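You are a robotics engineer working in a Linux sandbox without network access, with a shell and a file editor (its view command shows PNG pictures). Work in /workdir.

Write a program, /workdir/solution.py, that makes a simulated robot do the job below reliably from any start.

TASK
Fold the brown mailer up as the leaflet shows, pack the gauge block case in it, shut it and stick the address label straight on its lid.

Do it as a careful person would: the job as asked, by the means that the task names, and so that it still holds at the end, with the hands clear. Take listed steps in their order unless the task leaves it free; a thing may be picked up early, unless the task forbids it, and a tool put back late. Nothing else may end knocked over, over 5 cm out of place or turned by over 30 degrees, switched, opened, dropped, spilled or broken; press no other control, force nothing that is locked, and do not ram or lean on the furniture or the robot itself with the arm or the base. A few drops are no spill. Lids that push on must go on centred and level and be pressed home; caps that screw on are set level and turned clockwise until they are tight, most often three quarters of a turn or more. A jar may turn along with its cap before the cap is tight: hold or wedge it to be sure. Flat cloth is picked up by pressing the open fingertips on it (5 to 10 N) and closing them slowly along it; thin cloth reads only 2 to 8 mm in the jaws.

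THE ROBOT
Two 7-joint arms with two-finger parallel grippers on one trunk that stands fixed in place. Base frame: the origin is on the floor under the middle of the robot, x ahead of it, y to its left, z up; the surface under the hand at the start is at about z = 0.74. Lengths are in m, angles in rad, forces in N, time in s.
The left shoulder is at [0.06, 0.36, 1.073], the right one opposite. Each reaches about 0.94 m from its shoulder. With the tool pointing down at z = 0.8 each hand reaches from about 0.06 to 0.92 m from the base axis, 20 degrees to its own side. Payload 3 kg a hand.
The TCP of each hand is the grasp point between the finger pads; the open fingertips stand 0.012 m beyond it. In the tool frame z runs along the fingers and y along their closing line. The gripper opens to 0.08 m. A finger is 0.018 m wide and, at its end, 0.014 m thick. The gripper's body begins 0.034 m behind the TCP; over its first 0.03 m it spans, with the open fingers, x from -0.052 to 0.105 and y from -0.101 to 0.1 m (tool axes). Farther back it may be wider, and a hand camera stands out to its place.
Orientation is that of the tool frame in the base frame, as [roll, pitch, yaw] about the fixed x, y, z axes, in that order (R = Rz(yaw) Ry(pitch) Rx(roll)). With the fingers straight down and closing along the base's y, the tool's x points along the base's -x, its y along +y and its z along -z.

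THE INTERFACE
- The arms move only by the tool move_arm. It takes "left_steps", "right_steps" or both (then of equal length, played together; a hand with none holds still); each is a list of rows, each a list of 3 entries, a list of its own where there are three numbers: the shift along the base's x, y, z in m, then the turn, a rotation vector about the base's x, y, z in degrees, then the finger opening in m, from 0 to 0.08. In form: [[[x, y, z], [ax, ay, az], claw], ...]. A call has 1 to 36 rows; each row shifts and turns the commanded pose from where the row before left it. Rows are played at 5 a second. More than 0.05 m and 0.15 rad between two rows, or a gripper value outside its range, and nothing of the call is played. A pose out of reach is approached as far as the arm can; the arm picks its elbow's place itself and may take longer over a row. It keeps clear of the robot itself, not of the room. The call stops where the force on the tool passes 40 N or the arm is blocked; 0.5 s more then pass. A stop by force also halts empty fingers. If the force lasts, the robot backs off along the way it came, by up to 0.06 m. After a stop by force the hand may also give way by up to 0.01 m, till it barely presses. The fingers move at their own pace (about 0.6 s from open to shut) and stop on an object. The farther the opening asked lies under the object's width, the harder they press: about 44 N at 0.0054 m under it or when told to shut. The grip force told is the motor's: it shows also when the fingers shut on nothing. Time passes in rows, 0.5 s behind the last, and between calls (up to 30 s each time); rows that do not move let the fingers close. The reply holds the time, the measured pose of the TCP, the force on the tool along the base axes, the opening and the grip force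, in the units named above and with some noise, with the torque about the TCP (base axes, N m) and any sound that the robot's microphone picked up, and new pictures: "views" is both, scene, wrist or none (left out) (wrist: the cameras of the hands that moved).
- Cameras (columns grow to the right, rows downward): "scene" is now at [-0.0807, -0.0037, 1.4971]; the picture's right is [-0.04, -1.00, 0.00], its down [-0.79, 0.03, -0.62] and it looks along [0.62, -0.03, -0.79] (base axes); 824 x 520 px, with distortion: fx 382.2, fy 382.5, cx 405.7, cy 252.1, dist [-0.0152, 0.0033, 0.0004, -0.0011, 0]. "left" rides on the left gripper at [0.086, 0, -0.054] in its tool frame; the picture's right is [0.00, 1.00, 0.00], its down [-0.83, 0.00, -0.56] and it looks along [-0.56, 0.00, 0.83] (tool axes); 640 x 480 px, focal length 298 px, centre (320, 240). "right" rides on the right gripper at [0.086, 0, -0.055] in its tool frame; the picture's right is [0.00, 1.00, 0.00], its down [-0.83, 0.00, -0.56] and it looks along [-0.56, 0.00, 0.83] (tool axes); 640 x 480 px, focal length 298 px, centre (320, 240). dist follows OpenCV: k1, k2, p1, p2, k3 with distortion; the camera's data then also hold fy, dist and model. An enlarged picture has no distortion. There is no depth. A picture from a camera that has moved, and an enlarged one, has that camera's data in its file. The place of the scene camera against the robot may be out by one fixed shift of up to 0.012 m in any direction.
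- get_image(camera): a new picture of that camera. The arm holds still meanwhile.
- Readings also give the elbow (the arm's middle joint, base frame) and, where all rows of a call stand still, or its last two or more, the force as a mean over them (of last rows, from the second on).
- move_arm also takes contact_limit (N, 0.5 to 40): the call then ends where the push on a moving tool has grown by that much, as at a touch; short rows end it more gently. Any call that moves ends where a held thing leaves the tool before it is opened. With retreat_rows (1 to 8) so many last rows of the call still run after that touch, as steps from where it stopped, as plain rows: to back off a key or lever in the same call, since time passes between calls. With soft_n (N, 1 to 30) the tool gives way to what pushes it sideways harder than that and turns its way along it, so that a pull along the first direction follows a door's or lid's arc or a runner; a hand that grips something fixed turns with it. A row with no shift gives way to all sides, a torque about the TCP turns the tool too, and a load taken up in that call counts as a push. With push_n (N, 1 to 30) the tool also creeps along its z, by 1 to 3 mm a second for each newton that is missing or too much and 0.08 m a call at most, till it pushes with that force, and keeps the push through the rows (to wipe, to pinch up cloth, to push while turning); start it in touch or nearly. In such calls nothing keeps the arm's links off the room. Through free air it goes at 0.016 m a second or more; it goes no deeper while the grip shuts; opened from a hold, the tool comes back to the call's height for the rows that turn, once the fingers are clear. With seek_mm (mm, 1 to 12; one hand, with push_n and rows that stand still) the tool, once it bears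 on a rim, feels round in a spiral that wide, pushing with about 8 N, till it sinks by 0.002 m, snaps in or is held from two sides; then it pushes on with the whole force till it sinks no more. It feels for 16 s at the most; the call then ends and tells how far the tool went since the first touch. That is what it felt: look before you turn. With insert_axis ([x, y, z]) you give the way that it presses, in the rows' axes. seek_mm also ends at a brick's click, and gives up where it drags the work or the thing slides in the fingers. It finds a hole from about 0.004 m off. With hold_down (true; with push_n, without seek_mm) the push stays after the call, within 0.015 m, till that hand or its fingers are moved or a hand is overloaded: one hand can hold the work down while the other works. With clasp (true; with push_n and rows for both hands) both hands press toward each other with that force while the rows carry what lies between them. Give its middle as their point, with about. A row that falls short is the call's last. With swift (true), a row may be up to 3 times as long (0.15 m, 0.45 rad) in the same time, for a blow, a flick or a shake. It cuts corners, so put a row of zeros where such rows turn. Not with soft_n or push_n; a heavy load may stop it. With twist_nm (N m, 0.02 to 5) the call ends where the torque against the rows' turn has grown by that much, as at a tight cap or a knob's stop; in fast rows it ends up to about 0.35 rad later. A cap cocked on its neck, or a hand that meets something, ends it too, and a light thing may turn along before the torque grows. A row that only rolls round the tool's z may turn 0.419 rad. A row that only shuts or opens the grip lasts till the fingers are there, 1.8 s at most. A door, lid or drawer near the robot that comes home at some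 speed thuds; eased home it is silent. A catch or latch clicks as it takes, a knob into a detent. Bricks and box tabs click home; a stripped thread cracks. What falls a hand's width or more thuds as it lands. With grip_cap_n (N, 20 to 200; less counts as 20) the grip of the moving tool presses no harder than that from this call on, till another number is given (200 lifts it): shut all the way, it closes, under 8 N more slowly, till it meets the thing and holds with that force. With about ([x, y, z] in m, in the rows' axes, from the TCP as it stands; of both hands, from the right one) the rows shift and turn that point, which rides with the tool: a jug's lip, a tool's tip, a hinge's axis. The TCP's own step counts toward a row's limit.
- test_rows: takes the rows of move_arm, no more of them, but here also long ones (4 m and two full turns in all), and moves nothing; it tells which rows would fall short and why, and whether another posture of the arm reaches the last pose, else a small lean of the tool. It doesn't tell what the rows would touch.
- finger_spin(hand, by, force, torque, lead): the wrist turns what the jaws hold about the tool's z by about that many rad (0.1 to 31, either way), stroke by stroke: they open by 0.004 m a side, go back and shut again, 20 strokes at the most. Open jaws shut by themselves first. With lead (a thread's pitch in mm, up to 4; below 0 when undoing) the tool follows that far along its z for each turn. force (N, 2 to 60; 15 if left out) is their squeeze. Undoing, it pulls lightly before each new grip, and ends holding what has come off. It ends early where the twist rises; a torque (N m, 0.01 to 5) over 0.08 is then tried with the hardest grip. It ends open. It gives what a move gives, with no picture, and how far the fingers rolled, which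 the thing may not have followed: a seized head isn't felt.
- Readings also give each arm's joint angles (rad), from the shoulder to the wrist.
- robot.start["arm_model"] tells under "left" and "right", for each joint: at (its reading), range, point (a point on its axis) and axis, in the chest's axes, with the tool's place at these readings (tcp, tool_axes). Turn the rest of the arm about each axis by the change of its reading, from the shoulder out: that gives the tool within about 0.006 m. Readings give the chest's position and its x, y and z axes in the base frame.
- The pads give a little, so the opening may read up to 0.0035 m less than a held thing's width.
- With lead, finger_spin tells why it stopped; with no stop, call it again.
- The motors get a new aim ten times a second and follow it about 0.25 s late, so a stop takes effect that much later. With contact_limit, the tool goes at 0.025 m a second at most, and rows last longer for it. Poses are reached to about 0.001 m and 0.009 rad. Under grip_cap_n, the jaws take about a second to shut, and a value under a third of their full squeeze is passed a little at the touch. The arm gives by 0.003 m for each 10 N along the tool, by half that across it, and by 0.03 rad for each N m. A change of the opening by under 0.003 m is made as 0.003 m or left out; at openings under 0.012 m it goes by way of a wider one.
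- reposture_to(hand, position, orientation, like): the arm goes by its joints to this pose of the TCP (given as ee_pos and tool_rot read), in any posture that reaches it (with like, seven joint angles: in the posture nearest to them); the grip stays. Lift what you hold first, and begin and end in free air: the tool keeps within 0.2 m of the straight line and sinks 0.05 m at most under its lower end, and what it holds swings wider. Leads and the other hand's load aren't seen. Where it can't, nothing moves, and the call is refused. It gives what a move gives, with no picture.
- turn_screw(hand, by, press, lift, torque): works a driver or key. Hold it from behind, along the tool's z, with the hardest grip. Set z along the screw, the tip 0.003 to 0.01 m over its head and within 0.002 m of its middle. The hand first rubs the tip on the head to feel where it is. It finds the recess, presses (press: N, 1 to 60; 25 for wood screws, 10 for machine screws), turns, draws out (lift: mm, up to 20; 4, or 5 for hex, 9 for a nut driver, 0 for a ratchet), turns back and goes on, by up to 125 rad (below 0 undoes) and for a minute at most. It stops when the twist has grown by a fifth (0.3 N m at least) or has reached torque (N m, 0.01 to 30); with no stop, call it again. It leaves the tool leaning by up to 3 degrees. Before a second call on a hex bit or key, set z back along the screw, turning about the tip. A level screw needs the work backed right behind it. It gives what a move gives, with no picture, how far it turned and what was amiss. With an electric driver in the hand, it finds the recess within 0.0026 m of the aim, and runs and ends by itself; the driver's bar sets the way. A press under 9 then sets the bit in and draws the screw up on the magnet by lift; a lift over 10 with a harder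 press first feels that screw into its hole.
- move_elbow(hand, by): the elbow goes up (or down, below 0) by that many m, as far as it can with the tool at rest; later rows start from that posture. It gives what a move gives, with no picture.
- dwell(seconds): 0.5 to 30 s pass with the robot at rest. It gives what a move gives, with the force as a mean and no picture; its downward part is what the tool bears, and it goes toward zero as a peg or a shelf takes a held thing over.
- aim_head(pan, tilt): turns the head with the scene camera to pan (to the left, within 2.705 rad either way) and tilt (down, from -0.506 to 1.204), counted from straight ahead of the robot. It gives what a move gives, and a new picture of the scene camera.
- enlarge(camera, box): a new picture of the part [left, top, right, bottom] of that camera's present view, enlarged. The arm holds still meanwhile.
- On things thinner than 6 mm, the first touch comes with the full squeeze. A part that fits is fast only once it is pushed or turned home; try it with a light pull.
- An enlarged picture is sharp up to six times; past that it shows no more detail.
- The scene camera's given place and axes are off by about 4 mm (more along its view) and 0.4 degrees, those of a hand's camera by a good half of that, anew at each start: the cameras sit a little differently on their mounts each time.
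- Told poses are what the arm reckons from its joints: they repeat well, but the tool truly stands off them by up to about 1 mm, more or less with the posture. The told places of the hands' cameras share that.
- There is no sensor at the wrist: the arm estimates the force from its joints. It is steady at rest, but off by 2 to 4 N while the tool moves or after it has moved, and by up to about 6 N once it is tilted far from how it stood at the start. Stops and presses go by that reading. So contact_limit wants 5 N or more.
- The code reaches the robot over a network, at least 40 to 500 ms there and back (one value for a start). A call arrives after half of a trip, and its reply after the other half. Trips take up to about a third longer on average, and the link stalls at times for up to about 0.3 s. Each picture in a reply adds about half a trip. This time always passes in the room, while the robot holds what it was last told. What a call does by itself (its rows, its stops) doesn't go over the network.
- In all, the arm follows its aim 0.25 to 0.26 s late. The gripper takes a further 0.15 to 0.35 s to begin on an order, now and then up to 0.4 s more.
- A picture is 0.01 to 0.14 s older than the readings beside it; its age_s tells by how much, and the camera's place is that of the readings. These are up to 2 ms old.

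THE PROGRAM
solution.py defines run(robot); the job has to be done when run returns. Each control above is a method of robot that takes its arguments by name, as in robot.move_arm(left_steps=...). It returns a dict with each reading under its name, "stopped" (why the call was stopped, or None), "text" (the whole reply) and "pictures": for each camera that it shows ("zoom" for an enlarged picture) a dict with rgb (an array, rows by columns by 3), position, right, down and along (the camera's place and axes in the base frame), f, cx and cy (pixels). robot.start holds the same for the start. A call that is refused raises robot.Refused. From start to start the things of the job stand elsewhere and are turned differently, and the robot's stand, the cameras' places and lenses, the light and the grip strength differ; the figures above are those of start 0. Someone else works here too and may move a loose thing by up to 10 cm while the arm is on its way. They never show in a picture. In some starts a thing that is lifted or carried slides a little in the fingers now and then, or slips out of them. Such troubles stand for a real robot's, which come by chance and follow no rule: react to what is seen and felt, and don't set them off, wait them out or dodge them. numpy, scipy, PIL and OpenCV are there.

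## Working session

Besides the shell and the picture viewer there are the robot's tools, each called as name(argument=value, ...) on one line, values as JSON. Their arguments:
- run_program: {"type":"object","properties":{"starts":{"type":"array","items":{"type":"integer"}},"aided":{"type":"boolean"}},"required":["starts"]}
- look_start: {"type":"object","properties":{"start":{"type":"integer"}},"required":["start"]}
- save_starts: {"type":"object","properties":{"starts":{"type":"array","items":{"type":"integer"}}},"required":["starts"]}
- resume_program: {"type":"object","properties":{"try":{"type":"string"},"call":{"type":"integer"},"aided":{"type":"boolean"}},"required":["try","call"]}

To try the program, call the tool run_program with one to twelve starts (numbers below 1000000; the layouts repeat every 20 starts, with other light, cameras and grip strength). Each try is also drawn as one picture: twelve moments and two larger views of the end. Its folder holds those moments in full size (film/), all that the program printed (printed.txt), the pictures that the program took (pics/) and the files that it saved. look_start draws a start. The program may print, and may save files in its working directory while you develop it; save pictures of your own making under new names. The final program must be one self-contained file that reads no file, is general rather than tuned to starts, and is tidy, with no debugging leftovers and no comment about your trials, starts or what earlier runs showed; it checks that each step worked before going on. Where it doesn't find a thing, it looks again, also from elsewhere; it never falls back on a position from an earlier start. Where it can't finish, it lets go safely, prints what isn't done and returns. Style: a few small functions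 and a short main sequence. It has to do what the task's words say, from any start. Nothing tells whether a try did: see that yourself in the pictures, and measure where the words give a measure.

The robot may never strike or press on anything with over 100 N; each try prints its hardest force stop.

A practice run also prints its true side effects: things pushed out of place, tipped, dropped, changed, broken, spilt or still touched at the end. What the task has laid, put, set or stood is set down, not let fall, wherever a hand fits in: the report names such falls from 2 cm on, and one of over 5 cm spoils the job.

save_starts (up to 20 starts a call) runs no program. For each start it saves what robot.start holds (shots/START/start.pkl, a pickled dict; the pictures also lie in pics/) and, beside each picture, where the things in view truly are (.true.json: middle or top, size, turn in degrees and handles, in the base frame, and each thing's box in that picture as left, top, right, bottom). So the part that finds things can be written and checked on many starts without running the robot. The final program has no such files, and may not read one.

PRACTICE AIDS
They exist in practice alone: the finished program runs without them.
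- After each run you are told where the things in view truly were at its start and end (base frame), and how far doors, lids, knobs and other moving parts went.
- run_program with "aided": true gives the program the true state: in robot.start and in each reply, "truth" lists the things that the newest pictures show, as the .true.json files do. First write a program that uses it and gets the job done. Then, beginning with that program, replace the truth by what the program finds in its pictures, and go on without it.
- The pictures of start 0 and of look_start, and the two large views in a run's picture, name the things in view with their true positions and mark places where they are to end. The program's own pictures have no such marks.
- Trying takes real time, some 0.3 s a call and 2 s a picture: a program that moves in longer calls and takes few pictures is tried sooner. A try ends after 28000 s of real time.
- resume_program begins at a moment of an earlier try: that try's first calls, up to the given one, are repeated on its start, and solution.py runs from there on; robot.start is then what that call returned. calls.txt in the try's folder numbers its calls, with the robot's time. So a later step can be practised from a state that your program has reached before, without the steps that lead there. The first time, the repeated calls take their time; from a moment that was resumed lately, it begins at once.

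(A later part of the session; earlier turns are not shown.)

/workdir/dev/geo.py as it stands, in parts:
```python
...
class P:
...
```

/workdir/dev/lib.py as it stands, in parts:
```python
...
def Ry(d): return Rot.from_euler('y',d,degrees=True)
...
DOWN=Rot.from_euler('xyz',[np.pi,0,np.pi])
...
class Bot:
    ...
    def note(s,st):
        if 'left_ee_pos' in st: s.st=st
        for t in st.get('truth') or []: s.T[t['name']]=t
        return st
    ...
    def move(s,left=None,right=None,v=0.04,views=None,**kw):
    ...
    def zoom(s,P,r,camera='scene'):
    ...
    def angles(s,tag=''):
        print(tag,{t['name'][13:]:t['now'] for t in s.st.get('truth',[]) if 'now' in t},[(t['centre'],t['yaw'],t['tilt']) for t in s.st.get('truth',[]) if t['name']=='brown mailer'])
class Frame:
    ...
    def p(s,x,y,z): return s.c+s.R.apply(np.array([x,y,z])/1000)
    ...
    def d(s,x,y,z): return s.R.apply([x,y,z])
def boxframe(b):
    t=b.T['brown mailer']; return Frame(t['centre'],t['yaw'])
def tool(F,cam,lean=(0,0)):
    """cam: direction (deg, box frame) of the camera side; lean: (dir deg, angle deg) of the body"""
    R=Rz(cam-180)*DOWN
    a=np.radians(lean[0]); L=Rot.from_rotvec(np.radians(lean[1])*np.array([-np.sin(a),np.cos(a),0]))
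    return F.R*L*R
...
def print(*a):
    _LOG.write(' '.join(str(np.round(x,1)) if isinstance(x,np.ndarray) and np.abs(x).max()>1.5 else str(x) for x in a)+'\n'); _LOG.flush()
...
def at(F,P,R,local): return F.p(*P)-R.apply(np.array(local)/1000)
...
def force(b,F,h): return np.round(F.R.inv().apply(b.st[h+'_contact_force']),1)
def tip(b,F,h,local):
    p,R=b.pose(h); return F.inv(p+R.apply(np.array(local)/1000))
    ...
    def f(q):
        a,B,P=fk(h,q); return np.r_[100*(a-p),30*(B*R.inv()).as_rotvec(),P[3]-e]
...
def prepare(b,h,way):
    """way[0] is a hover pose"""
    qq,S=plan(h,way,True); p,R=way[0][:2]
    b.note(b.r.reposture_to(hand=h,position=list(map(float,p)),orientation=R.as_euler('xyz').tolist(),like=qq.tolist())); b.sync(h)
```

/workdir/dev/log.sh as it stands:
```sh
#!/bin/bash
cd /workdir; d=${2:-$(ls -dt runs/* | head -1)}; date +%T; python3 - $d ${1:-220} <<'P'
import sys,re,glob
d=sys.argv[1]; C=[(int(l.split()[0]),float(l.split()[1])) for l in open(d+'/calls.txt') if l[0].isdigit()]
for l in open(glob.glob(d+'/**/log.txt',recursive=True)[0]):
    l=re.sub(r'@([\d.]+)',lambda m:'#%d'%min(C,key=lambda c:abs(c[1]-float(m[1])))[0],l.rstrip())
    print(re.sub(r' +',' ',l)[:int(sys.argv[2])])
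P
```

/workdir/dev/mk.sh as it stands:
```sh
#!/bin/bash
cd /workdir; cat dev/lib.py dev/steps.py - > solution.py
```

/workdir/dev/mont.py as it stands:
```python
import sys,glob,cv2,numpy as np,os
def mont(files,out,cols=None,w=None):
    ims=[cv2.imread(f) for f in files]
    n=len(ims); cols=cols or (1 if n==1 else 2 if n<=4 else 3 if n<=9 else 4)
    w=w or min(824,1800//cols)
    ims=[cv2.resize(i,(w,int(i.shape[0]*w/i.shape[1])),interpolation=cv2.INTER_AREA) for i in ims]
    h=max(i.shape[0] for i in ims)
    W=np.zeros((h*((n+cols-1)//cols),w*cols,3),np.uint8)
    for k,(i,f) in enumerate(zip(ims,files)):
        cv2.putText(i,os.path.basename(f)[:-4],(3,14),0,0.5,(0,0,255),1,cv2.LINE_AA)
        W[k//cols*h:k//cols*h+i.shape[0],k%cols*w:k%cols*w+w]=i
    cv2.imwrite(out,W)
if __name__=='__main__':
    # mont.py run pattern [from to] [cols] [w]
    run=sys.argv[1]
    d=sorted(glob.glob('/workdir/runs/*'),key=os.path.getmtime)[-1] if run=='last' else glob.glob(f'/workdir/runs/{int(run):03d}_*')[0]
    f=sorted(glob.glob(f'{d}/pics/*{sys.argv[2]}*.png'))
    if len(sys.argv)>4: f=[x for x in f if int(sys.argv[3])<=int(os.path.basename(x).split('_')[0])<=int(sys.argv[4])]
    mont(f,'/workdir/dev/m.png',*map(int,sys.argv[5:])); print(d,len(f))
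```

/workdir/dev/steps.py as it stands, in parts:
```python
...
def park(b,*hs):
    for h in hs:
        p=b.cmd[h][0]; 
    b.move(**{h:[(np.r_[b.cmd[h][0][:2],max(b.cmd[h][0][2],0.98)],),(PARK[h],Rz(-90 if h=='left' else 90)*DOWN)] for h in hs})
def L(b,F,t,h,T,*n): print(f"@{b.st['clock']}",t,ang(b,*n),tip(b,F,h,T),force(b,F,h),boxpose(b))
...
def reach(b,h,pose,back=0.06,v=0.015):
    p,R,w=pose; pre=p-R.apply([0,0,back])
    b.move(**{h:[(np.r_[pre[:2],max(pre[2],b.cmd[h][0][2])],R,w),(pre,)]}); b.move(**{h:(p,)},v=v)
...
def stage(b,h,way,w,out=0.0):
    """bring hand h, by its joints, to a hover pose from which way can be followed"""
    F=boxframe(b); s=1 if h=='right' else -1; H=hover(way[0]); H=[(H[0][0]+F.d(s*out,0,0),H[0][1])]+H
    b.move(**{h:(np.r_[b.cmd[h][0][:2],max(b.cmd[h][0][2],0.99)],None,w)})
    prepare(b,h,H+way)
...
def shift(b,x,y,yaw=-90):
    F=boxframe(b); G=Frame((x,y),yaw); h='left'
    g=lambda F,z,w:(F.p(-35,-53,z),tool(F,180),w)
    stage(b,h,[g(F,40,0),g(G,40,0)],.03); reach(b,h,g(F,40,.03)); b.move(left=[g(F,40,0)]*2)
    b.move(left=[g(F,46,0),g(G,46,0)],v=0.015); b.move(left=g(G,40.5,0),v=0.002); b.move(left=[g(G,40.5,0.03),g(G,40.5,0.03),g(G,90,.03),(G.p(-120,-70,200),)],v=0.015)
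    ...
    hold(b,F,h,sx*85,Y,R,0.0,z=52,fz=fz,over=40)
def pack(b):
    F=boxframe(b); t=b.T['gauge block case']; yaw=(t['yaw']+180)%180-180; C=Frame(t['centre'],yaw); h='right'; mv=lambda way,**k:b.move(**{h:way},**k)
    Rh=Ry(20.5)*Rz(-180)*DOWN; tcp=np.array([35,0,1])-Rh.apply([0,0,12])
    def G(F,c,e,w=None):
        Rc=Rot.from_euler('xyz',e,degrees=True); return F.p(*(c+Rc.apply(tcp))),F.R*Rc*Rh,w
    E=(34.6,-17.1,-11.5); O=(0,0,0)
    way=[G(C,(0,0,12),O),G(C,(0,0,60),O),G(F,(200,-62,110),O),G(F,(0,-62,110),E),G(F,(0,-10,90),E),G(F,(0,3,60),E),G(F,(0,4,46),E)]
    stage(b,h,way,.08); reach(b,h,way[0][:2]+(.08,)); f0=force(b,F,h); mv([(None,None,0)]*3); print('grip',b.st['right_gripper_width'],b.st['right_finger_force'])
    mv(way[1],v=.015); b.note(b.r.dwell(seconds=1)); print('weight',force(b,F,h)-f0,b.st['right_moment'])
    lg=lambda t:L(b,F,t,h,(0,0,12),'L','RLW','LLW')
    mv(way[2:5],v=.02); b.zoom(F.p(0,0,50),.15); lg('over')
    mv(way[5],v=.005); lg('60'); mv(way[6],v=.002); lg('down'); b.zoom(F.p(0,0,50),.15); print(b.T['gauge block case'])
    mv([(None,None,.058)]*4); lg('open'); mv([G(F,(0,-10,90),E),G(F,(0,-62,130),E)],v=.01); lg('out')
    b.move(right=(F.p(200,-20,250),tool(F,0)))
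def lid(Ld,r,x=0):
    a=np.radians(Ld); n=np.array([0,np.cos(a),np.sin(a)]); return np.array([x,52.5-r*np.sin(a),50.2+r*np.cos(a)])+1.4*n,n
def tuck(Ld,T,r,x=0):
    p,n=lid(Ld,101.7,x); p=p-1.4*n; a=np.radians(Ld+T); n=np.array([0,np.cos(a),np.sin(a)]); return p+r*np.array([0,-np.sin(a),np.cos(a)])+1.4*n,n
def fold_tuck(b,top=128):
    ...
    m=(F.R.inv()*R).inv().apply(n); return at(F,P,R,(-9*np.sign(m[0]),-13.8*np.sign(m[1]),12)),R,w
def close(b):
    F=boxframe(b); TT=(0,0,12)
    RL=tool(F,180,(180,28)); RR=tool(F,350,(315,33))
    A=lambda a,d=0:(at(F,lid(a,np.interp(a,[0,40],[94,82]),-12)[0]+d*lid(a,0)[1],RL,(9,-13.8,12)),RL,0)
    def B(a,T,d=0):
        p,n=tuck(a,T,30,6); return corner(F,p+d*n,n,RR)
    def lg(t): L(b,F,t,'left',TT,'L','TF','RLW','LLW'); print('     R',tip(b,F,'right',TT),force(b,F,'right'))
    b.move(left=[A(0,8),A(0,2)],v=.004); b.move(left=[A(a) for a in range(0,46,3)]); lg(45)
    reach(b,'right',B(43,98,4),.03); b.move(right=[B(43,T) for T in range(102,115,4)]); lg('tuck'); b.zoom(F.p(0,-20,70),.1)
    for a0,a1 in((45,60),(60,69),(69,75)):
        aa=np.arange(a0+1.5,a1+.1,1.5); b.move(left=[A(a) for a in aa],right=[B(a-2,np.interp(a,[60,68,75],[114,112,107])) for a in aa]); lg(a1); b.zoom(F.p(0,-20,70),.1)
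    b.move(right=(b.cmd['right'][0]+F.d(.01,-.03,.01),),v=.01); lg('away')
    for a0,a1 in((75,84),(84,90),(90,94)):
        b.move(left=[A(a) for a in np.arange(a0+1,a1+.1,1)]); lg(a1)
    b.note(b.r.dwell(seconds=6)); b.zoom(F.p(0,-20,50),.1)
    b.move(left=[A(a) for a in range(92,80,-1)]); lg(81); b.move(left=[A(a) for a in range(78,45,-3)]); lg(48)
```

```bash
cd /workdir; python3 - <<'E'
s=open('dev/steps.py').read()
i=s.index('def pack(b)'); j=s.index('def lid(')
s=s[:i]+'''def pack(b):
    F=boxframe(b); t=b.T['gauge block case']; yaw=(t['yaw']+90)%180-90; C=Frame(t['centre'],yaw); h='right'; mv=lambda way,**k:b.move(**{h:way},**k)
    Rh=Ry(-20.5)*DOWN; tcp=np.array([-35,0,1])-Rh.apply([0,0,12])
    def G(F,c,e,w=None):
        Rc=Rot.from_euler('xyz',e,degrees=True); return F.p(*(c+Rc.apply(tcp))),F.R*Rc*Rh,w
    E=(34.6,17.1,11.5); O=(0,0,0)
    way=[G(C,(0,0,12),O),G(C,(0,0,90),O),G(F,(0,-130,110),O),G(F,(0,-62,110),E),G(F,(0,-10,90),E),G(F,(0,3,60),E),G(F,(0,4,45),E)]
    stage(b,h,way,.08); reach(b,h,way[0][:2]+(.08,)); f0=force(b,F,h); mv([(None,None,0)]*3); print('grip',b.st['right_gripper_width'],b.st['right_finger_force'])
    mv(way[1],v=.015); b.note(b.r.dwell(seconds=1)); print('weight',force(b,F,h)-f0,b.st['right_moment'])
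    lg=lambda t:L(b,F,t,h,(0,0,12),'L','RLW','LLW')
    mv(way[2:5],v=.02); lg('over')
    mv(way[5],v=.005); mv(way[6],v=.002); lg('down'); b.zoom(F.p(0,0,50),.15); print(b.T['gauge block case'])
    mv([(None,None,.058)]*4); lg('open'); mv([G(F,(0,-10,90),E),G(F,(0,-100,160),E)],v=.01); lg('out')
'''+s[j:]
i=s.index('def close(b)')
s=s[:i]+'''def close(b,T0=66,top=110):
    F=boxframe(b); TT=(0,0,12)
    def A(a,d=0):
        R=tool(F,90,(90,np.interp(a,[0,45],[36,14]))); p,n=lid(a,np.interp(a,[0,40],[60,50])); return at(F,p+d*n,R,(-9,0,12)),R,.05
    def B(a,T,d=0):
        R=tool(F,270,(270,28)); p,n=tuck(a,T,34); return at(F,p+d*n,R,(np.interp(a+T,[108,128],[9,-9]),0,12)),R,.04
    def lg(t): L(b,F,t,'left',TT,'L','TF','RLW','LLW'); print('     R',tip(b,F,'right',TT),force(b,F,'right'))
    stage(b,'left',[A(a) for a in range(0,91,10)],.05); stage(b,'right',[B(0,T0),B(0,top),B(75,104)],.04)
    reach(b,'left',A(0,5)); reach(b,'right',B(2,T0,5)); b.move(left=A(3),right=[B(2,T) for T in np.arange(T0,top+1,4)]); lg('tuck')
    for a0,a1 in((3,30),(30,60),(60,69),(69,75)):
        aa=np.arange(a0+1.5,a1+.1,1.5); b.move(left=[A(a) for a in aa],right=[B(a-2,np.interp(a,[68,75],[top,105])) for a in aa]); lg(a1)
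    b.zoom(F.p(0,-20,70),.1)
    b.move(right=(b.cmd['right'][0]+F.d(0,-.03,.02),),v=.01); lg('away')
    for a0,a1 in((75,84),(84,92),(92,97)):
        b.move(left=[A(a) for a in np.arange(a0+1,a1+.1,1)]); lg(a1)
    b.note(b.r.dwell(seconds=6)); b.zoom(F.p(0,-20,50),.1)
    b.move(left=[A(a) for a in range(96,80,-2)]); lg(81); b.move(left=[A(a) for a in range(78,45,-6)]); lg(48)
'''
open('dev/steps.py','w').write(s)
E
dev/mk.sh <<'E'
def run(robot):
    b=Bot(robot); z=lambda:(b.zoom(np.array([.46,-.04,.82]),0.17),b.angles())
    b.zoom(np.array([.55,-.29,.76]),.1); z(); shift(b,.46,-.04,0); b.move(left=(np.array([.42,.25,1.05]),)); z(); pack(b); z(); fold_tuck(b,108); b.move(right=(boxframe(b).p(0,-150,250),)); z(); L(b,boxframe(b),'end','left',(0,0,0))
    close(b); F=boxframe(b); b.move(right=(F.p(0,-170,200),),left=(F.p(0,170,220),)); z(); b.note(b.r.dwell(seconds=20)); z(); L(b,boxframe(b),'end','left',(0,0,0))
E
```

```text
(no output)
```

resume_program(try="059_start0", call=281, aided=true)

```text
start 0: the program ran to its end; ended at 755 s after 71 calls; force stops 0; side effects: none; picture: runs/068_start0/film.png
truly, at the start (base frame, m): brown mailer middle [0.465, -0.039, 0.741], turned -104.0 degrees; gauge block case middle [0.558, -0.265, 0.752], turned -106.0 degrees; brown mailer inside top [0.469, -0.04, 0.743], turned -104.0 degrees; address label middle [0.559, 0.198, 0.815], turned -59.0 degrees; label feeder middle [0.596, 0.221, 0.777], turned -59.0 degrees; brown mailer left inner wall middle [0.506, 0.124, 0.741], turned to 0.0 degrees (shut 90.0, open 0.0); brown mailer right wall top middle [0.43, -0.176, 0.741], turned to 0.0 degrees (shut 90.0, open 0.0); brown mailer right inner wall middle [0.424, -0.202,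 0.741], turned to 0.0 degrees (shut 90.0, open 0.0); brown mailer right back ear middle [0.512, -0.162, 0.741], turned to 0.0 degrees (shut 90.0, open 0.0); brown mailer left wall top middle [0.499, 0.097, 0.741], turned to 0.0 degrees (shut 90.0, open 0.0); brown mailer right outer wall middle [0.437, -0.149, 0.741], turned to -0.0 degrees (shut 90.0, open 0.0); brown mailer left outer wall middle [0.492, 0.07, 0.741], turned to -0.0 degrees (shut 90.0, open 0.0); small round plug gauge middle [0.48, -0.407, 0.786], turned -90.0 degrees; brown mailer right lid wing middle [0.591, -0.169, 0.741], turned to 0.0 degrees (shut 90.0, open 0.0); brown mailer left back ear middle [0.564, 0.046, 0.741], turned to 0.0 degrees (shut 90.0, open 0.0); brown mailer right front ear middle [0.365, -0.125, 0.741], turned to -0.0 degrees (shut 90.0, open 0.0)
truly, at the end (base frame, m): brown mailer middle [0.461, -0.038, 0.741], turned 0.0 degrees; gauge block case middle [0.458, -0.026, 0.755], turned -174.0 degrees; brown mailer inside top [0.461, -0.034, 0.743], turned 0.0 degrees; address label middle [0.506, 0.189, 0.741], turned -58.0 degrees; brown mailer front wall middle [0.46, -0.09, 0.766], turned to 88.9 degrees (shut 90.0, open 0.0); brown mailer tuck flap middle [0.46, -0.087, 0.765], turned to 88.4 degrees (shut 90.0, open 0.0); brown mailer back wall middle [0.461, 0.014, 0.766], turned to 91.5 degrees (shut 90.0, open 0.0); brown mailer lid middle [0.461, -0.037, 0.788], turned to 91.1 degrees (shut 90.0, open 0.0); brown mailer right front ear middle [0.545, -0.068, 0.765], turned to 89.4 degrees (shut 90.0, open 0.0); brown mailer right wall top middle [0.546, -0.038, 0.791], turned to 88.3 degrees (shut 90.0, open 0.0); brown mailer left wall top middle [0.375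, -0.037, 0.791], turned to 85.6 degrees (shut 90.0, open 0.0); label feeder middle [0.595, 0.221, 0.777], turned -59.0 degrees; small round plug gauge middle [0.48, -0.407, 0.786], turned -90.0 degrees; brown mailer right lid wing middle [0.537, -0.038, 0.771], turned to 92.5 degrees (shut 90.0, open 0.0); triangle plug gauge middle [0.53, -0.4, 0.787], turned -91.0 degrees; square plug gauge middle [0.424, -0.407, 0.786], turned -90.0 degrees
truly, parts that move: brown mailer left inner wall turns from 90 (shut) to 0 (open) degrees: 0 at the start, 0 to 93.6 on the way, 93.6 at the end; brown mailer right wall top turns from 90 (shut) to 0 (open) degrees: 0 at the start, 0 to 88.6 on the way, 88.3 at the end; brown mailer right inner wall turns from 90 (shut) to 0 (open) degrees: 0 at the start, 0 to 90.8 on the way, 90.8 at the end; brown mailer right back ear turns from 90 (shut) to 0 (open) degrees: 0 at the start, 0 to 89.4 on the way, 89.4 at the end; brown mailer left wall top turns from 90 (shut) to 0 (open) degrees: 0 at the start, 0 to 85.8 on the way, 85.6 at the end; brown mailer right outer wall turns from 90 (shut) to 0 (open) degrees: -0 at the start, -0 to 89.4 on the way, 89.4 at the end; brown mailer left outer wall turns from 90 (shut) to 0 (open) degrees: -0 at the start, -0 to 89.4 on the way, 89.4 at the end; brown mailer right lid wing turns from 90 (shut) to 0 (open) degrees: 0 at the start, 0 to 92.6 on the way, 92.5 at the end
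```

```bash
cd /workdir; dev/log.sh; python3 dev/mont.py last zoom
```

```text
16:39:58
 BW=90 FW=90 LLW=91 LWT=86 L=-0 RFE=89 RIW=91 RLW=93 ROW=89 RWT=89 TF=1 ([0.459, -0.028, 0.741], -90.0, 0)
plan left [-0.69, 1.19, 1.75, 2.25, -1.16, 1.47, 0.01] [1.17, 2.91, 1.1, 1.1] [-0.26, 1.38, 1.28, 1.96, -1.5, 1.23, 1.66]
 FW=90 LFE=89 LIW=93 LLW=91 LWT=86 L=-0 RFE=89 RIW=91 RLW=93 ROW=89 RWT=88 TF=1 ([0.461, -0.039, 0.741], 0.0, 0)
plan right [-1.68, 1.11, 1.7, 2.37, -0.88, 1.08, -0.85] [1.09, 1.35, 1.99, 1.48] [-0.81, 1.12, 1.06, 2.43, -1.55, 0.33, 1.45]
grip 0.052 44.7
weight [ 1.8 0.9 -3.7] [-0.24, 0.19, -0.03]
#302 over L=-0.2 RLW=92.6 LLW=91.1 [-33.1 -16.6 101.6] [ 1.9 0. -3.3] ([0.461, -0.039, 0.741], 0.0, 0)
#304 down L=-1.1 RLW=92.5 LLW=91.1 [-33.2 -2. 56.6] [ 2.5 0.5 -0.5] ([0.461, -0.039, 0.741], 0.0, 0)
{'name': 'gauge block case', 'centre': [0.461, -0.034, 0.786], 'size': [0.135, 0.052, 0.024], 'yaw': -168.0, 'tilt': 38, 'foot_top_z': [0.743, 0.829]}
#306 open L=-1.9 RLW=92.5 LLW=91.0 [-33. -2.1 57.2] [2.8 1.5 3.8] ([0.461, -0.041, 0.741], 0.0, 0)
#307 out L=-1.4 RLW=92.5 LLW=91.0 [ -33.4 -106.1 170.8] [ 2.1 1.9 -2.2] ([0.461, -0.041, 0.741], 0.0, 0)
 FW=89 LFE=89 LIW=93 LLW=91 LOW=89 LWT=86 L=-1 RFE=89 RIW=91 RLW=92 RWT=88 TF=1 ([0.461, -0.041, 0.741], 0.0, 0)
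plan right [-0.61, 0.93, 1.61, 2.06, -0.98, 1.31, -0.19] [1.63, 2.52, 1.56, 1.61] [-0.94, 1.24, 1.37, 2.39, -1.34, 0.7, -0.26]
#315 16 L=5.8 TF=0.8 [ 10.1 33.9 194. ] [-0.2 1.5 16.4] ([0.461, -0.041, 0.741], 0.0, 0)
#316 28 L=9.6 TF=1.7 [ 10.2 23.5 192.7] [-1.4 -0.2 21.2] ([0.461, -0.041, 0.741], 0.0, 0)
#317 40 L=4.1 TF=36.0 [ 10.3 15.5 185.9] [ 1.3 -1. 13. ] ([0.461, -0.041, 0.741], 0.0, 0)
#318 64 L=2.6 TF=66.9 [ 10.3 5.1 168.4] [ 2.5 -0.4 5.4] ([0.461, -0.041, 0.741], 0.0, 0)
#319 96 L=2.5 TF=96.3 [ 9.8 2.7 145.8] [ 2. -1. 4.2] ([0.461, -0.041, 0.741], 0.0, 0)
#320 108 L=2.5 TF=107.7 [ 10. 4.7 136.9] [ 2.5 -0.5 3.2] ([0.461, -0.041, 0.741], 0.0, 0)
#324 rest L=1.4 TF=62.7 RLW=92.5 LLW=91.0 [ 9.5 3.9 203.9] [ 2.7 1.7 -0.7] ([0.461, -0.041, 0.741], 0.0, 0)
 FW=89 LFE=89 LIW=93 LLW=91 LOW=89 LWT=86 L=1 RFE=89 RIW=91 RLW=92 RWT=88 TF=63 ([0.461, -0.041, 0.741], 0.0, 0)
#325 end [-40.5 291.9 310.3] [ 0. -0.5 1.9] ([0.461, -0.041, 0.741], 0.0, 0)
plan left [-1.15, 1.16, 1.61, 2.5, -1.04, 0.68, -0.41] [1.79, 2.05, 1.49, 1.71] [-0.46, 1.07, 1.11, 2.17, -1.32, 0.69, -0.07]
plan right [-1.06, 1.01, 1.63, 2.44, -0.96, 0.72, -0.37] [1.98, 1.84, 2.05, 1.94] [-0.86, 1.05, 1.02, 2.42, -1.37, 0.35, -0.34]
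#335 tuck L=5.8 TF=110.3 RLW=92.5 LLW=91.0 [ 0.1 58. 105. ] [ 0.2 -0.3 1.8] ([0.461, -0.041, 0.741], 0.0, 0)
 R [ 0.3 21.7 144. ] [2. 2.1 4.7]
#336 30 L=31.1 TF=108.1 RLW=92.5 LLW=91.0 [ 0.2 35.8 93.7] [0.3 1.1 1.8] ([0.46, -0.038, 0.741], -1.0, 0)
 R [ -0.3 -26.5 112. ] [ 1.7 -0.6 4.1]
#337 60 L=59.3 TF=106.5 RLW=92.5 LLW=91.0 [ 0.5 19.2 75. ] [0.6 4. 2. ] ([0.46, -0.038, 0.741], -1.0, 0)
 R [ -0.2 -50.6 66.4] [ 0.1 -1.7 3.9]
#338 69 L=67.8 TF=104.8 RLW=92.5 LLW=91.0 [ 0.1 15.3 68.4] [-0.2 3.4 3.2] ([0.46, -0.037, 0.741], 0.0, 0)
 R [ -0. -53. 52.] [ 1.8 -0.6 1.3]
#339 75 L=73.2 TF=101.4 RLW=92.5 LLW=91.0 [-0.2 13.1 64. ] [-1.8 3.1 5.3] ([0.46, -0.037, 0.741], 0.0, 0)
 R [ 0.2 -54.6 48.5] [ 2.4 1. 17.5]
#341 away L=73.3 TF=100.7 RLW=92.5 LLW=91.0 [ 0.1 12.9 63.9] [-1.6 2. 5.3] ([0.46, -0.037, 0.741], 0.0, 0)
 R [ -0.5 -85.2 62. ] [ 2. 1.7 -1.9]
#342 84 L=85.0 TF=94.1 RLW=92.5 LLW=91.0 [ 0.2 11.5 56.8] [-0.2 1.1 5.8] ([0.46, -0.037, 0.741], 0.0, 0)
 R [ -0.3 -85.2 61.8] [ 2.1 1.8 -1.9]
#343 92 L=91.1 TF=88.4 RLW=92.5 LLW=91.0 [ 0.3 11.5 52.8] [-2. 4.4 14.9] ([0.46, -0.037, 0.741], 0.0, 0)
 R [ -0.5 -85.2 61.9] [ 2.1 1.8 -1.9]
#344 97 L=91.1 TF=88.4 RLW=92.5 LLW=91.0 [ 0.3 11.5 52.6] [-3.1 6.5 24.9] ([0.461, -0.037, 0.741], 0.0, 0)
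 R [ -0.6 -85.1 62. ] [ 2.1 1.8 -1.9]
#347 81 L=91.1 TF=88.4 RLW=92.5 LLW=91.0 [ 0.7 12.4 55.6] [0.6 0.2 0.8] ([0.461, -0.038, 0.741], 0.0, 0)
 R [ -0.3 -85.2 61.7] [ 2.1 1.8 -2. ]
#348 48 L=91.1 TF=88.4 RLW=92.5 LLW=91.0 [ 0.2 25.4 82.2] [-1.2 -0.6 0.4] ([0.461, -0.038, 0.741], 0.0, 0)
 R [ -0.3 -85.2 61.7] [ 2.1 1.5 -1.9]
 BW=92 FW=89 LFE=89 LLW=91 LWT=86 L=91 RFE=89 RLW=92 RWT=88 TF=88 ([0.461, -0.038, 0.741], 0.0, 0)
 BW=92 FW=89 LFE=89 LWT=86 L=91 RFE=89 RLW=92 RWT=88 TF=88 ([0.461, -0.038, 0.741], 0.0, 0)
#351 end [ 0.5 170.1 220.2] [ 0.4 -0.9 1.2] ([0.461, -0.038, 0.741], 0.0, 0)
/workdir/runs/068_start0 12
```

```bash
cd /workdir; cat >> dev/steps.py <<'E'
def labelframe(b):
    t=b.T['address label']; f=b.T['label feeder']; d=np.array(f['centre'])-t['centre']; print(t,f)
    a=t['yaw']
    if np.array([-np.sin(np.radians(a)),np.cos(np.radians(a))])@d[:2]<0: a+=180
    return Frame(t['centre'],a)
E
dev/mk.sh <<'E'
def run(robot):
    b=Bot(robot); G=labelframe(b); h='left'; park(b,'left','right')
    b.note(b.r.get_image(camera='scene')); b.zoom(np.array([.76,0.0,.79]),.09)
    th=45; R=tool(G,90,(270,90-th)); P=lambda y,z,w=None:(at(G,(0,y,z),R,(0,0,12)),R,w)
    way=[P(-70,130,.04),P(-62,75,.04),P(-26,62,.04)]
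    prepare(b,h,way); b.move(left=way[:2],v=.02); b.zoom(G.p(0,-10,75),.08,'left'); b.zoom(G.p(0,-10,75),.08)
    b.move(left=(np.array([.40,.40,1.0]),)); R2=tool(G,90,(180,50)); prepare(b,'right',[(G.p(170,-20,130),tool(G,270,(0,55)))]); b.zoom(G.p(0,-10,75),.08,'right'); print(b.T['address label'])
E
```

```text
(no output)
```

run_program(starts=[0], aided=true)

```text
start 0: the program crashed; ended at 15 s after 8 calls; force stops 0; side effects: none; picture: runs/069_start0/film.png
truly, at the start (base frame, m): brown mailer middle [0.465, -0.039, 0.741], turned -104.0 degrees; gauge block case middle [0.558, -0.265, 0.752], turned -106.0 degrees; brown mailer inside top [0.469, -0.04, 0.743], turned -104.0 degrees; address label middle [0.559, 0.198, 0.815], turned -59.0 degrees; label feeder middle [0.596, 0.221, 0.777], turned -59.0 degrees; brown mailer left inner wall middle [0.506, 0.124, 0.741], turned to 0.0 degrees (shut 90.0, open 0.0); brown mailer right wall top middle [0.43, -0.176, 0.741], turned to 0.0 degrees (shut 90.0, open 0.0); brown mailer right inner wall middle [0.424, -0.202, 0.741], turned to 0.0 degrees (shut 90.0, open 0.0); brown mailer right back ear middle [0.512, -0.162, 0.741], turned to 0.0 degrees (shut 90.0, open 0.0); brown mailer left wall top middle [0.499, 0.097, 0.741], turned to 0.0 degrees (shut 90.0, open 0.0); brown mailer right outer wall middle [0.437, -0.149, 0.741], turned to -0.0 degrees (shut 90.0, open 0.0); brown mailer left outer wall middle [0.492, 0.07, 0.741], turned to -0.0 degrees (shut 90.0, open 0.0); small round plug gauge middle [0.48, -0.407, 0.786], turned -90.0 degrees; brown mailer right lid wing middle [0.591, -0.169, 0.741], turned to 0.0 degrees (shut 90.0, open 0.0); brown mailer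 left back ear middle [0.564, 0.046, 0.741], turned to 0.0 degrees (shut 90.0, open 0.0); brown mailer right front ear middle [0.365, -0.125, 0.741], turned to -0.0 degrees (shut 90.0, open 0.0)
truly, at the end (base frame, m): brown mailer middle [0.465, -0.039, 0.741], turned -104.0 degrees; gauge block case middle [0.558, -0.265, 0.752], turned -106.0 degrees; brown mailer inside top [0.469, -0.04, 0.743], turned -104.0 degrees; address label middle [0.559, 0.198, 0.815], turned -59.0 degrees; square plug gauge middle [0.424, -0.407, 0.786], turned -90.0 degrees; small round plug gauge middle [0.48, -0.407, 0.786], turned -90.0 degrees; triangle plug gauge middle [0.536, -0.407, 0.786], turned -90.0 degrees; gauge holder middle [0.508, -0.407, 0.748], turned -90.0 degrees; large round plug gauge middle [0.592, -0.407, 0.786], turned -90.0 degrees; label feeder middle [0.596, 0.221, 0.777], turned -59.0 degrees; valve block middle [0.498, -0.562, 0.753], turned -90.0 degrees; brown mailer right inner wall middle [0.424, -0.202, 0.741], turned to 0.0 degrees (shut 90.0, open 0.0); brown mailer right wall top middle [0.43, -0.176, 0.741], turned to 0.0 degrees (shut 90.0, open 0.0); brown mailer left inner wall middle [0.506, 0.124, 0.741], turned to 0.0 degrees (shut 90.0, open 0.0); brown mailer right outer wall middle [0.437, -0.149, 0.741], turned to -0.0 degrees (shut 90.0, open 0.0); brown mailer left wall top middle [0.499, 0.097, 0.741], turned to 0.0 degrees (shut 90.0, open 0.0)
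truly, parts that move: brown mailer left inner wall turns from 90 (shut) to 0 (open) degrees: 0 at the start, 0 to 0 on the way, 0 at the end; brown mailer right wall top turns from 90 (shut) to 0 (open) degrees: 0 at the start, 0 to 0 on the way, 0 at the end; brown mailer right inner wall turns from 90 (shut) to 0 (open) degrees: 0 at the start, 0 to 0 on the way, 0 at the end; brown mailer right back ear turns from 90 (shut) to 0 (open) degrees: 0 at the start, 0 to 0 on the way, 0 at the end; brown mailer left wall top turns from 90 (shut) to 0 (open) degrees: 0 at the start, 0 to 0 on the way, 0 at the end; brown mailer right outer wall turns from 90 (shut) to 0 (open) degrees: -0 at the start, -0 to -0 on the way, -0 at the end; brown mailer left outer wall turns from 90 (shut) to 0 (open) degrees: -0 at the start, -0 to -0 on the way, -0 at the end; brown mailer right lid wing turns from 90 (shut) to 0 (open) degrees: 0 at the start, 0 to 0 on the way, 0 at the end
Traceback (most recent call last):
  File "solution.py", line 483, in run
    b.move(left=(np.array([.40,.40,1.0]),)); R2=tool(G,90,(180,50)); prepare(b,'right',[(G.p(170,-20,130),tool(G,270,(0,55)))]); b.zoom(G.p(0,-10,75),.08,'right'); print(b.T['address label'])
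    ~~~~~~^^^^^^^^^^^^^^^^^^^^^^^^^^^^^^^^^
  File "solution.py", line 61, in move
    if why: q(s); raise SystemError('blocked')
                  ^^^^^^^^^^^^^^^^^^^^^^^^^^^^
SystemError: blocked
```

```bash
cd /workdir; dev/log.sh 400; python3 dev/mont.py last zoom
```

```text
16:41:09
{'name': 'address label', 'centre': [0.559, 0.198, 0.815], 'size': [0.06, 0.08, 0.0], 'yaw': -59.0, 'tilt': 0, 'foot_top_z': [0.815, 0.816]} {'name': 'label feeder', 'centre': [0.596, 0.221, 0.777], 'size': [0.12, 0.118, 0.075], 'yaw': -59.0, 'tilt': 0, 'foot_top_z': [0.74, 0.815]}
plan left [-0.8, 0.75, 1.42, 2.53, -1.82, 1.34, -0.76] [1.68, 2.02, 1.69, 2.55] [-0.67, 0.86, 1.15, 2.43, -2.01, 1.3, -0.73]
 >> left hand out of reach, approached as far as the arm can: row 8 (row 8: joint 4 at its end (1 is at the shoulder); short by 0.03 m and 0.0 rad)
OFF left [ 0.0102 -0.0213 -0.0169] 0.4 ['left hand out of reach, approached as far as the arm can: row 8 (row 8: joint 4 at its end (1 is at the shoulder); short by 0.03 m and 0.0 rad)']
 l [-0.23, -0.63, 0.1, 3.03, -1.57, 0.22, -1.24] [-0.06, 0.32, 1.38] r [0.25, -0.63, -0.37, 2.77, -0.26, 0.98, -1.48] [-0.05, -0.42, 1.37]
/workdir/runs/069_start0 3
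```

View /workdir/dev/m.png

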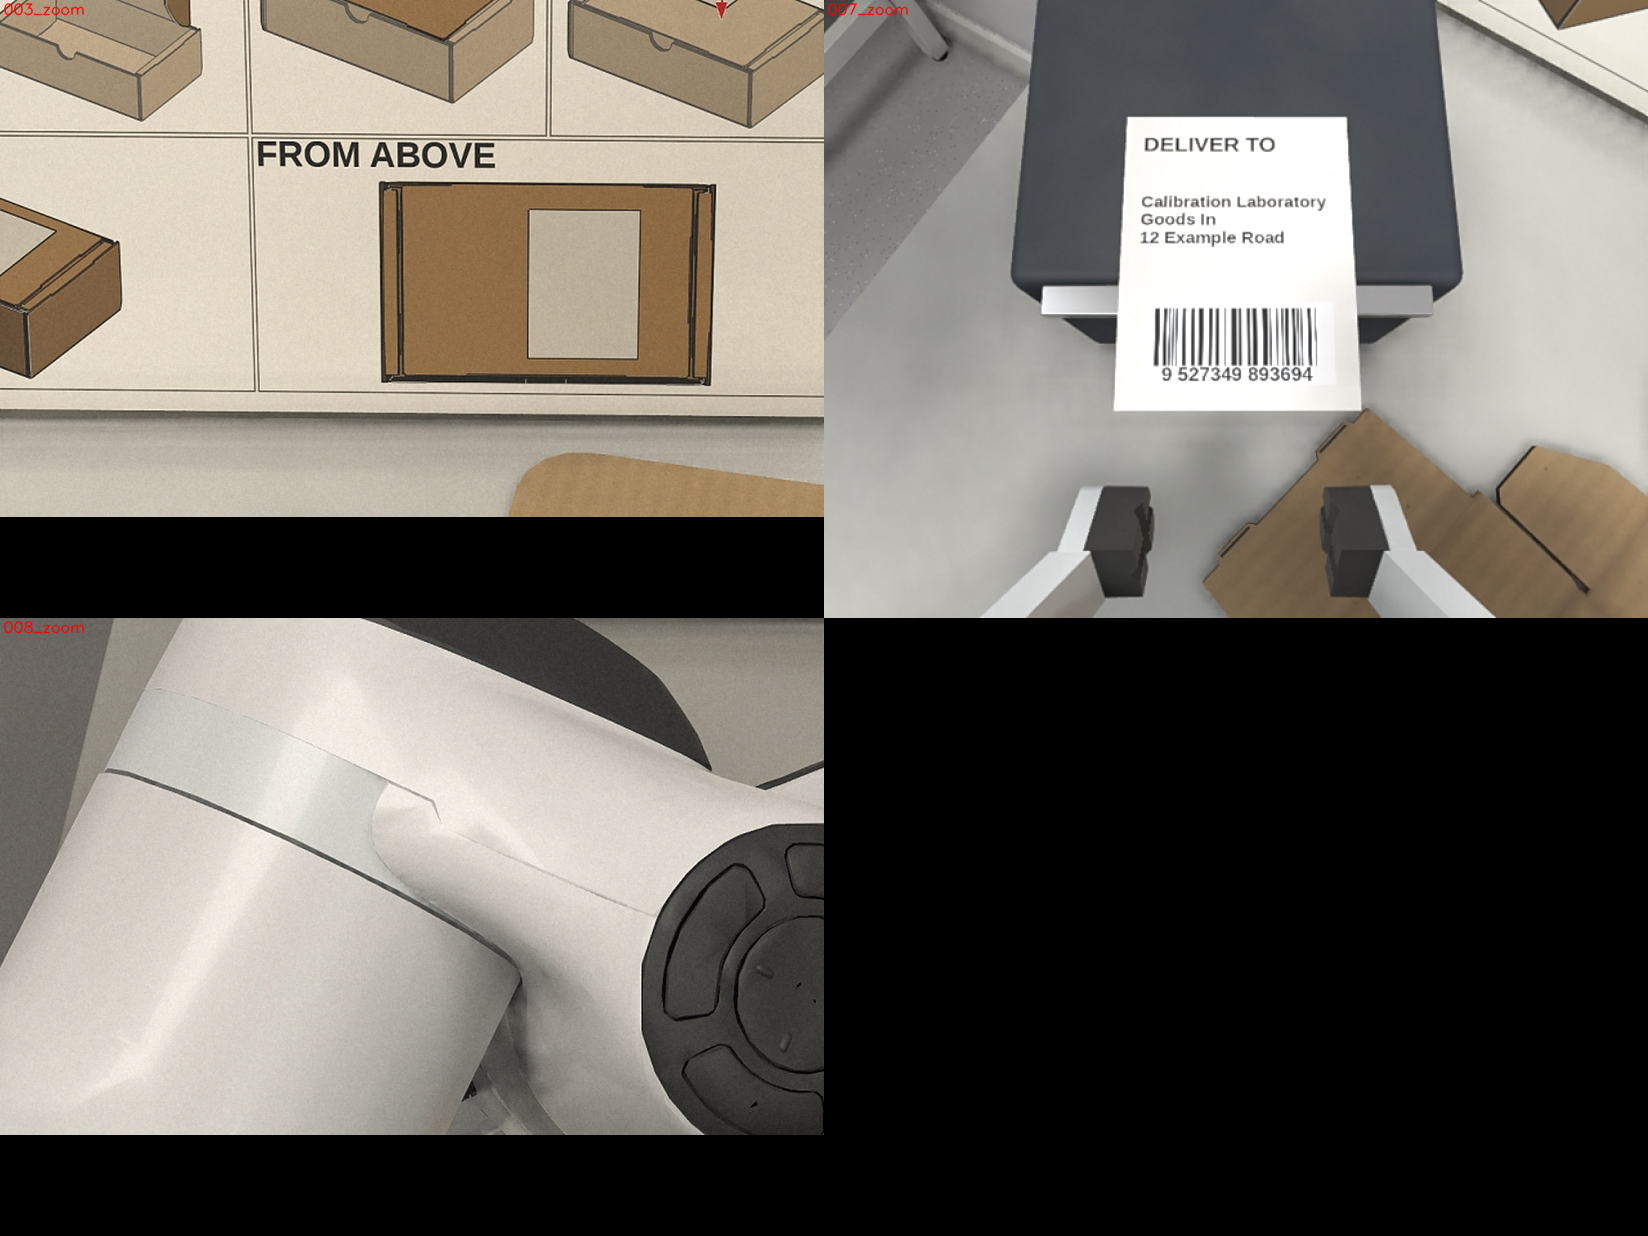

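```bash
cd /workdir; cat >> dev/steps.py <<'E'
def watch(b,h,P,eye):
    """put the camera of hand h at eye, looking at P"""
    a=np.array(P)-eye; a/=np.linalg.norm(a); r=np.cross(a,[0,0,1]); r/=np.linalg.norm(r); d=np.cross(a,r)
    M=np.c_[r,d,a]@np.array([[0,1,0],[-.8274,0,-.5616],[-.5616,0,.8274]]); R=Rot.from_matrix(M)
    prepare(b,h,[(eye-R.apply([.086,0,-.0545]),R)])
E
dev/mk.sh <<'E'
def run(robot):
    b=Bot(robot); G=labelframe(b); F=boxframe(b); h='left'
    P=lambda G,y,z,th,w=None:(at(G,(0,y,z),tool(G,180,(270,90-th)),(0,0,12)),tool(G,180,(270,90-th)),w)
    way=[P(G,-70,130,35,.03),P(G,-55,80,35,.03),P(G,-28,75,35,.03),P(G,-28,130,35),P(F,0,90,58),P(F,-30,10,58)]
    watch(b,'right',G.p(0,-30,75),G.p(300,-30,140)); Z=lambda P:(b.zoom(P,.06,'right'),print(b.T['address label'],b.st['left_gripper_width']))
    prepare(b,h,way); b.move(left=way[:2],v=.02); b.move(left=way[2],v=.005); Z(G.p(0,-20,75))
    b.move(left=[(None,None,.012)]*3); Z(G.p(0,-20,75));b.move(left=[(None,None,0)]*3); Z(G.p(0,-20,75))
    b.move(left=P(G,-28,90,35),v=.003); Z(G.p(0,-20,85)); b.move(left=P(G,-34,130,35),v=.005); Z(G.p(0,-20,110))
    b.move(left=P(G,-80,150,35),v=.01); Z(G.p(0,-60,130)); b.zoom(G.p(0,-60,130),.08,'left');  L(b,F,'end','left',(0,0,0))
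E
```

```text
(no output)
```

run_program(starts=[0], aided=true)

```text
start 0: the program ran to its end; ended at 25 s after 16 calls; force stops 0; side effects: parcel label is still touched; picture: runs/070_start0/film.png
truly, at the start (base frame, m): brown mailer middle [0.465, -0.039, 0.741], turned -104.0 degrees; gauge block case middle [0.558, -0.265, 0.752], turned -106.0 degrees; brown mailer inside top [0.469, -0.04, 0.743], turned -104.0 degrees; address label middle [0.559, 0.198, 0.815], turned -59.0 degrees; label feeder middle [0.596, 0.221, 0.777], turned -59.0 degrees; brown mailer left inner wall middle [0.506, 0.124, 0.741], turned to 0.0 degrees (shut 90.0, open 0.0); brown mailer right wall top middle [0.43, -0.176, 0.741], turned to 0.0 degrees (shut 90.0, open 0.0); brown mailer right inner wall middle [0.424, -0.202, 0.741], turned to 0.0 degrees (shut 90.0, open 0.0); brown mailer right back ear middle [0.512, -0.162, 0.741], turned to 0.0 degrees (shut 90.0, open 0.0); brown mailer left wall top middle [0.499, 0.097, 0.741], turned to 0.0 degrees (shut 90.0, open 0.0); brown mailer right outer wall middle [0.437, -0.149, 0.741], turned to -0.0 degrees (shut 90.0, open 0.0); brown mailer left outer wall middle [0.492, 0.07, 0.741], turned to -0.0 degrees (shut 90.0, open 0.0); small round plug gauge middle [0.48, -0.407, 0.786], turned -90.0 degrees; brown mailer right lid wing middle [0.591, -0.169, 0.741], turned to 0.0 degrees (shut 90.0, open 0.0); brown mailer left back ear middle [0.564, 0.046, 0.741], turned to 0.0 degrees (shut 90.0, open 0.0); brown mailer right front ear middle [0.365, -0.125, 0.741], turned to -0.0 degrees (shut 90.0, open 0.0)
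truly, at the end (base frame, m): brown mailer middle [0.465, -0.039, 0.741], turned -104.0 degrees; gauge block case middle [0.558, -0.265, 0.752], turned -106.0 degrees; brown mailer inside top [0.469, -0.04, 0.743], turned -104.0 degrees; address label middle [0.509, 0.169, 0.871], turned -59.0 degrees; brown mailer left lid wing middle [0.637, 0.015, 0.741], turned to 0.0 degrees (shut 90.0, open 0.0); brown mailer left back ear middle [0.564, 0.046, 0.741], turned to 0.0 degrees (shut 90.0, open 0.0); brown mailer lid middle [0.613, -0.077, 0.741], turned to -0.0 degrees (shut 90.0, open 0.0); brown mailer back wall middle [0.54, -0.058, 0.741], turned to -0.0 degrees (shut 90.0, open 0.0); brown mailer left inner wall middle [0.506, 0.124, 0.741], turned to 0.0 degrees (shut 90.0, open 0.0); brown mailer tuck flap middle [0.682, -0.094, 0.741], turned to -0.0 degrees (shut 90.0, open 0.0); brown mailer left wall top middle [0.499, 0.097, 0.741], turned to 0.0 degrees (shut 90.0, open 0.0); brown mailer left outer wall middle [0.492, 0.07, 0.741], turned to -0.0 degrees (shut 90.0, open 0.0); label feeder middle [0.596, 0.221, 0.777], turned -59.0 degrees; brown mailer left front ear middle [0.418, 0.083, 0.741], turned to -0.0 degrees (shut 90.0, open 0.0); brown mailer right lid wing middle [0.591, -0.169, 0.741], turned to 0.0 degrees (shut 90.0, open 0.0); mailer leaflet middle [0.864, 0.084, 0.873], turned -87.0 degrees
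truly, parts that move: brown mailer left inner wall turns from 90 (shut) to 0 (open) degrees: 0 at the start, 0 to 0 on the way, 0 at the end; brown mailer right wall top turns from 90 (shut) to 0 (open) degrees: 0 at the start, 0 to 0 on the way, 0 at the end; brown mailer right inner wall turns from 90 (shut) to 0 (open) degrees: 0 at the start, 0 to 0 on the way, 0 at the end; brown mailer right back ear turns from 90 (shut) to 0 (open) degrees: 0 at the start, 0 to 0 on the way, 0 at the end; brown mailer left wall top turns from 90 (shut) to 0 (open) degrees: 0 at the start, 0 to 0 on the way, 0 at the end; brown mailer right outer wall turns from 90 (shut) to 0 (open) degrees: -0 at the start, -0 to -0 on the way, -0 at the end; brown mailer left outer wall turns from 90 (shut) to 0 (open) degrees: -0 at the start, -0 to -0 on the way, -0 at the end; brown mailer right lid wing turns from 90 (shut) to 0 (open) degrees: 0 at the start, 0 to 0 on the way, 0 at the end
```

```bash
cd /workdir; dev/log.sh 400; python3 dev/mont.py last zoom 0 999 4 450
```

```text
16:42:47
{'name': 'address label', 'centre': [0.559, 0.198, 0.815], 'size': [0.06, 0.08, 0.0], 'yaw': -59.0, 'tilt': 0, 'foot_top_z': [0.815, 0.816]} {'name': 'label feeder', 'centre': [0.596, 0.221, 0.777], 'size': [0.12, 0.118, 0.075], 'yaw': -59.0, 'tilt': 0, 'foot_top_z': [0.74, 0.815]}
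plan right [0.01, 1.57, 0.43, 0.83, 1.2, 1.89, 0.9] [0.53, 0.85, 0.81, -0.01] [0.01, 1.57, 0.43, 0.83, 1.2, 1.89, 0.9]
 >> the right wrist leant on something, up to 23 N
 >> stops so far: 1
plan left [-0.73, 0.94, 1.41, 2.56, -2.01, 1.66, 0.86] [1.58, 2.39, 1.44, 1.41] [-0.41, 1.25, 1.16, 2.31, -2.22, 1.15, 0.31]
 >> stops so far: 1
 >> stops so far: 1
 >> stops so far: 1
{'name': 'address label', 'centre': [0.559, 0.198, 0.815], 'size': [0.06, 0.08, 0.0], 'yaw': -59.0, 'tilt': 0, 'foot_top_z': [0.815, 0.816]} 0.03
 >> stops so far: 1
{'name': 'address label', 'centre': [0.559, 0.198, 0.816], 'size': [0.06, 0.08, 0.0], 'yaw': -59.0, 'tilt': 0, 'foot_top_z': [0.815, 0.816]} 0.012
 >> stops so far: 1
{'name': 'address label', 'centre': [0.56, 0.199, 0.822], 'size': [0.06, 0.08, 0.0], 'yaw': -59.0, 'tilt': 0, 'foot_top_z': [0.815, 0.829]} 0.0004
 >> stops so far: 1
{'name': 'address label', 'centre': [0.559, 0.198, 0.826], 'size': [0.06, 0.08, 0.0], 'yaw': -59.0, 'tilt': 12, 'foot_top_z': [0.815, 0.836]} 0.0
 >> stops so far: 1
{'name': 'address label', 'centre': [0.549, 0.193, 0.851], 'size': [0.06, 0.08, 0.0], 'yaw': -59.0, 'tilt': 40, 'foot_top_z': [0.826, 0.876]} 0.0
 >> stops so far: 1
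{'name': 'address label', 'centre': [0.509, 0.169, 0.871], 'size': [0.06, 0.08, 0.0], 'yaw': -59.0, 'tilt': 40, 'foot_top_z': [0.845, 0.896]} 0.0
#14 end [-189.9 -30.2 156.3] [-1.1 -0.6 0.8] ([0.465, -0.039, 0.741], -104.0, 0)
/workdir/runs/070_start0 7
```

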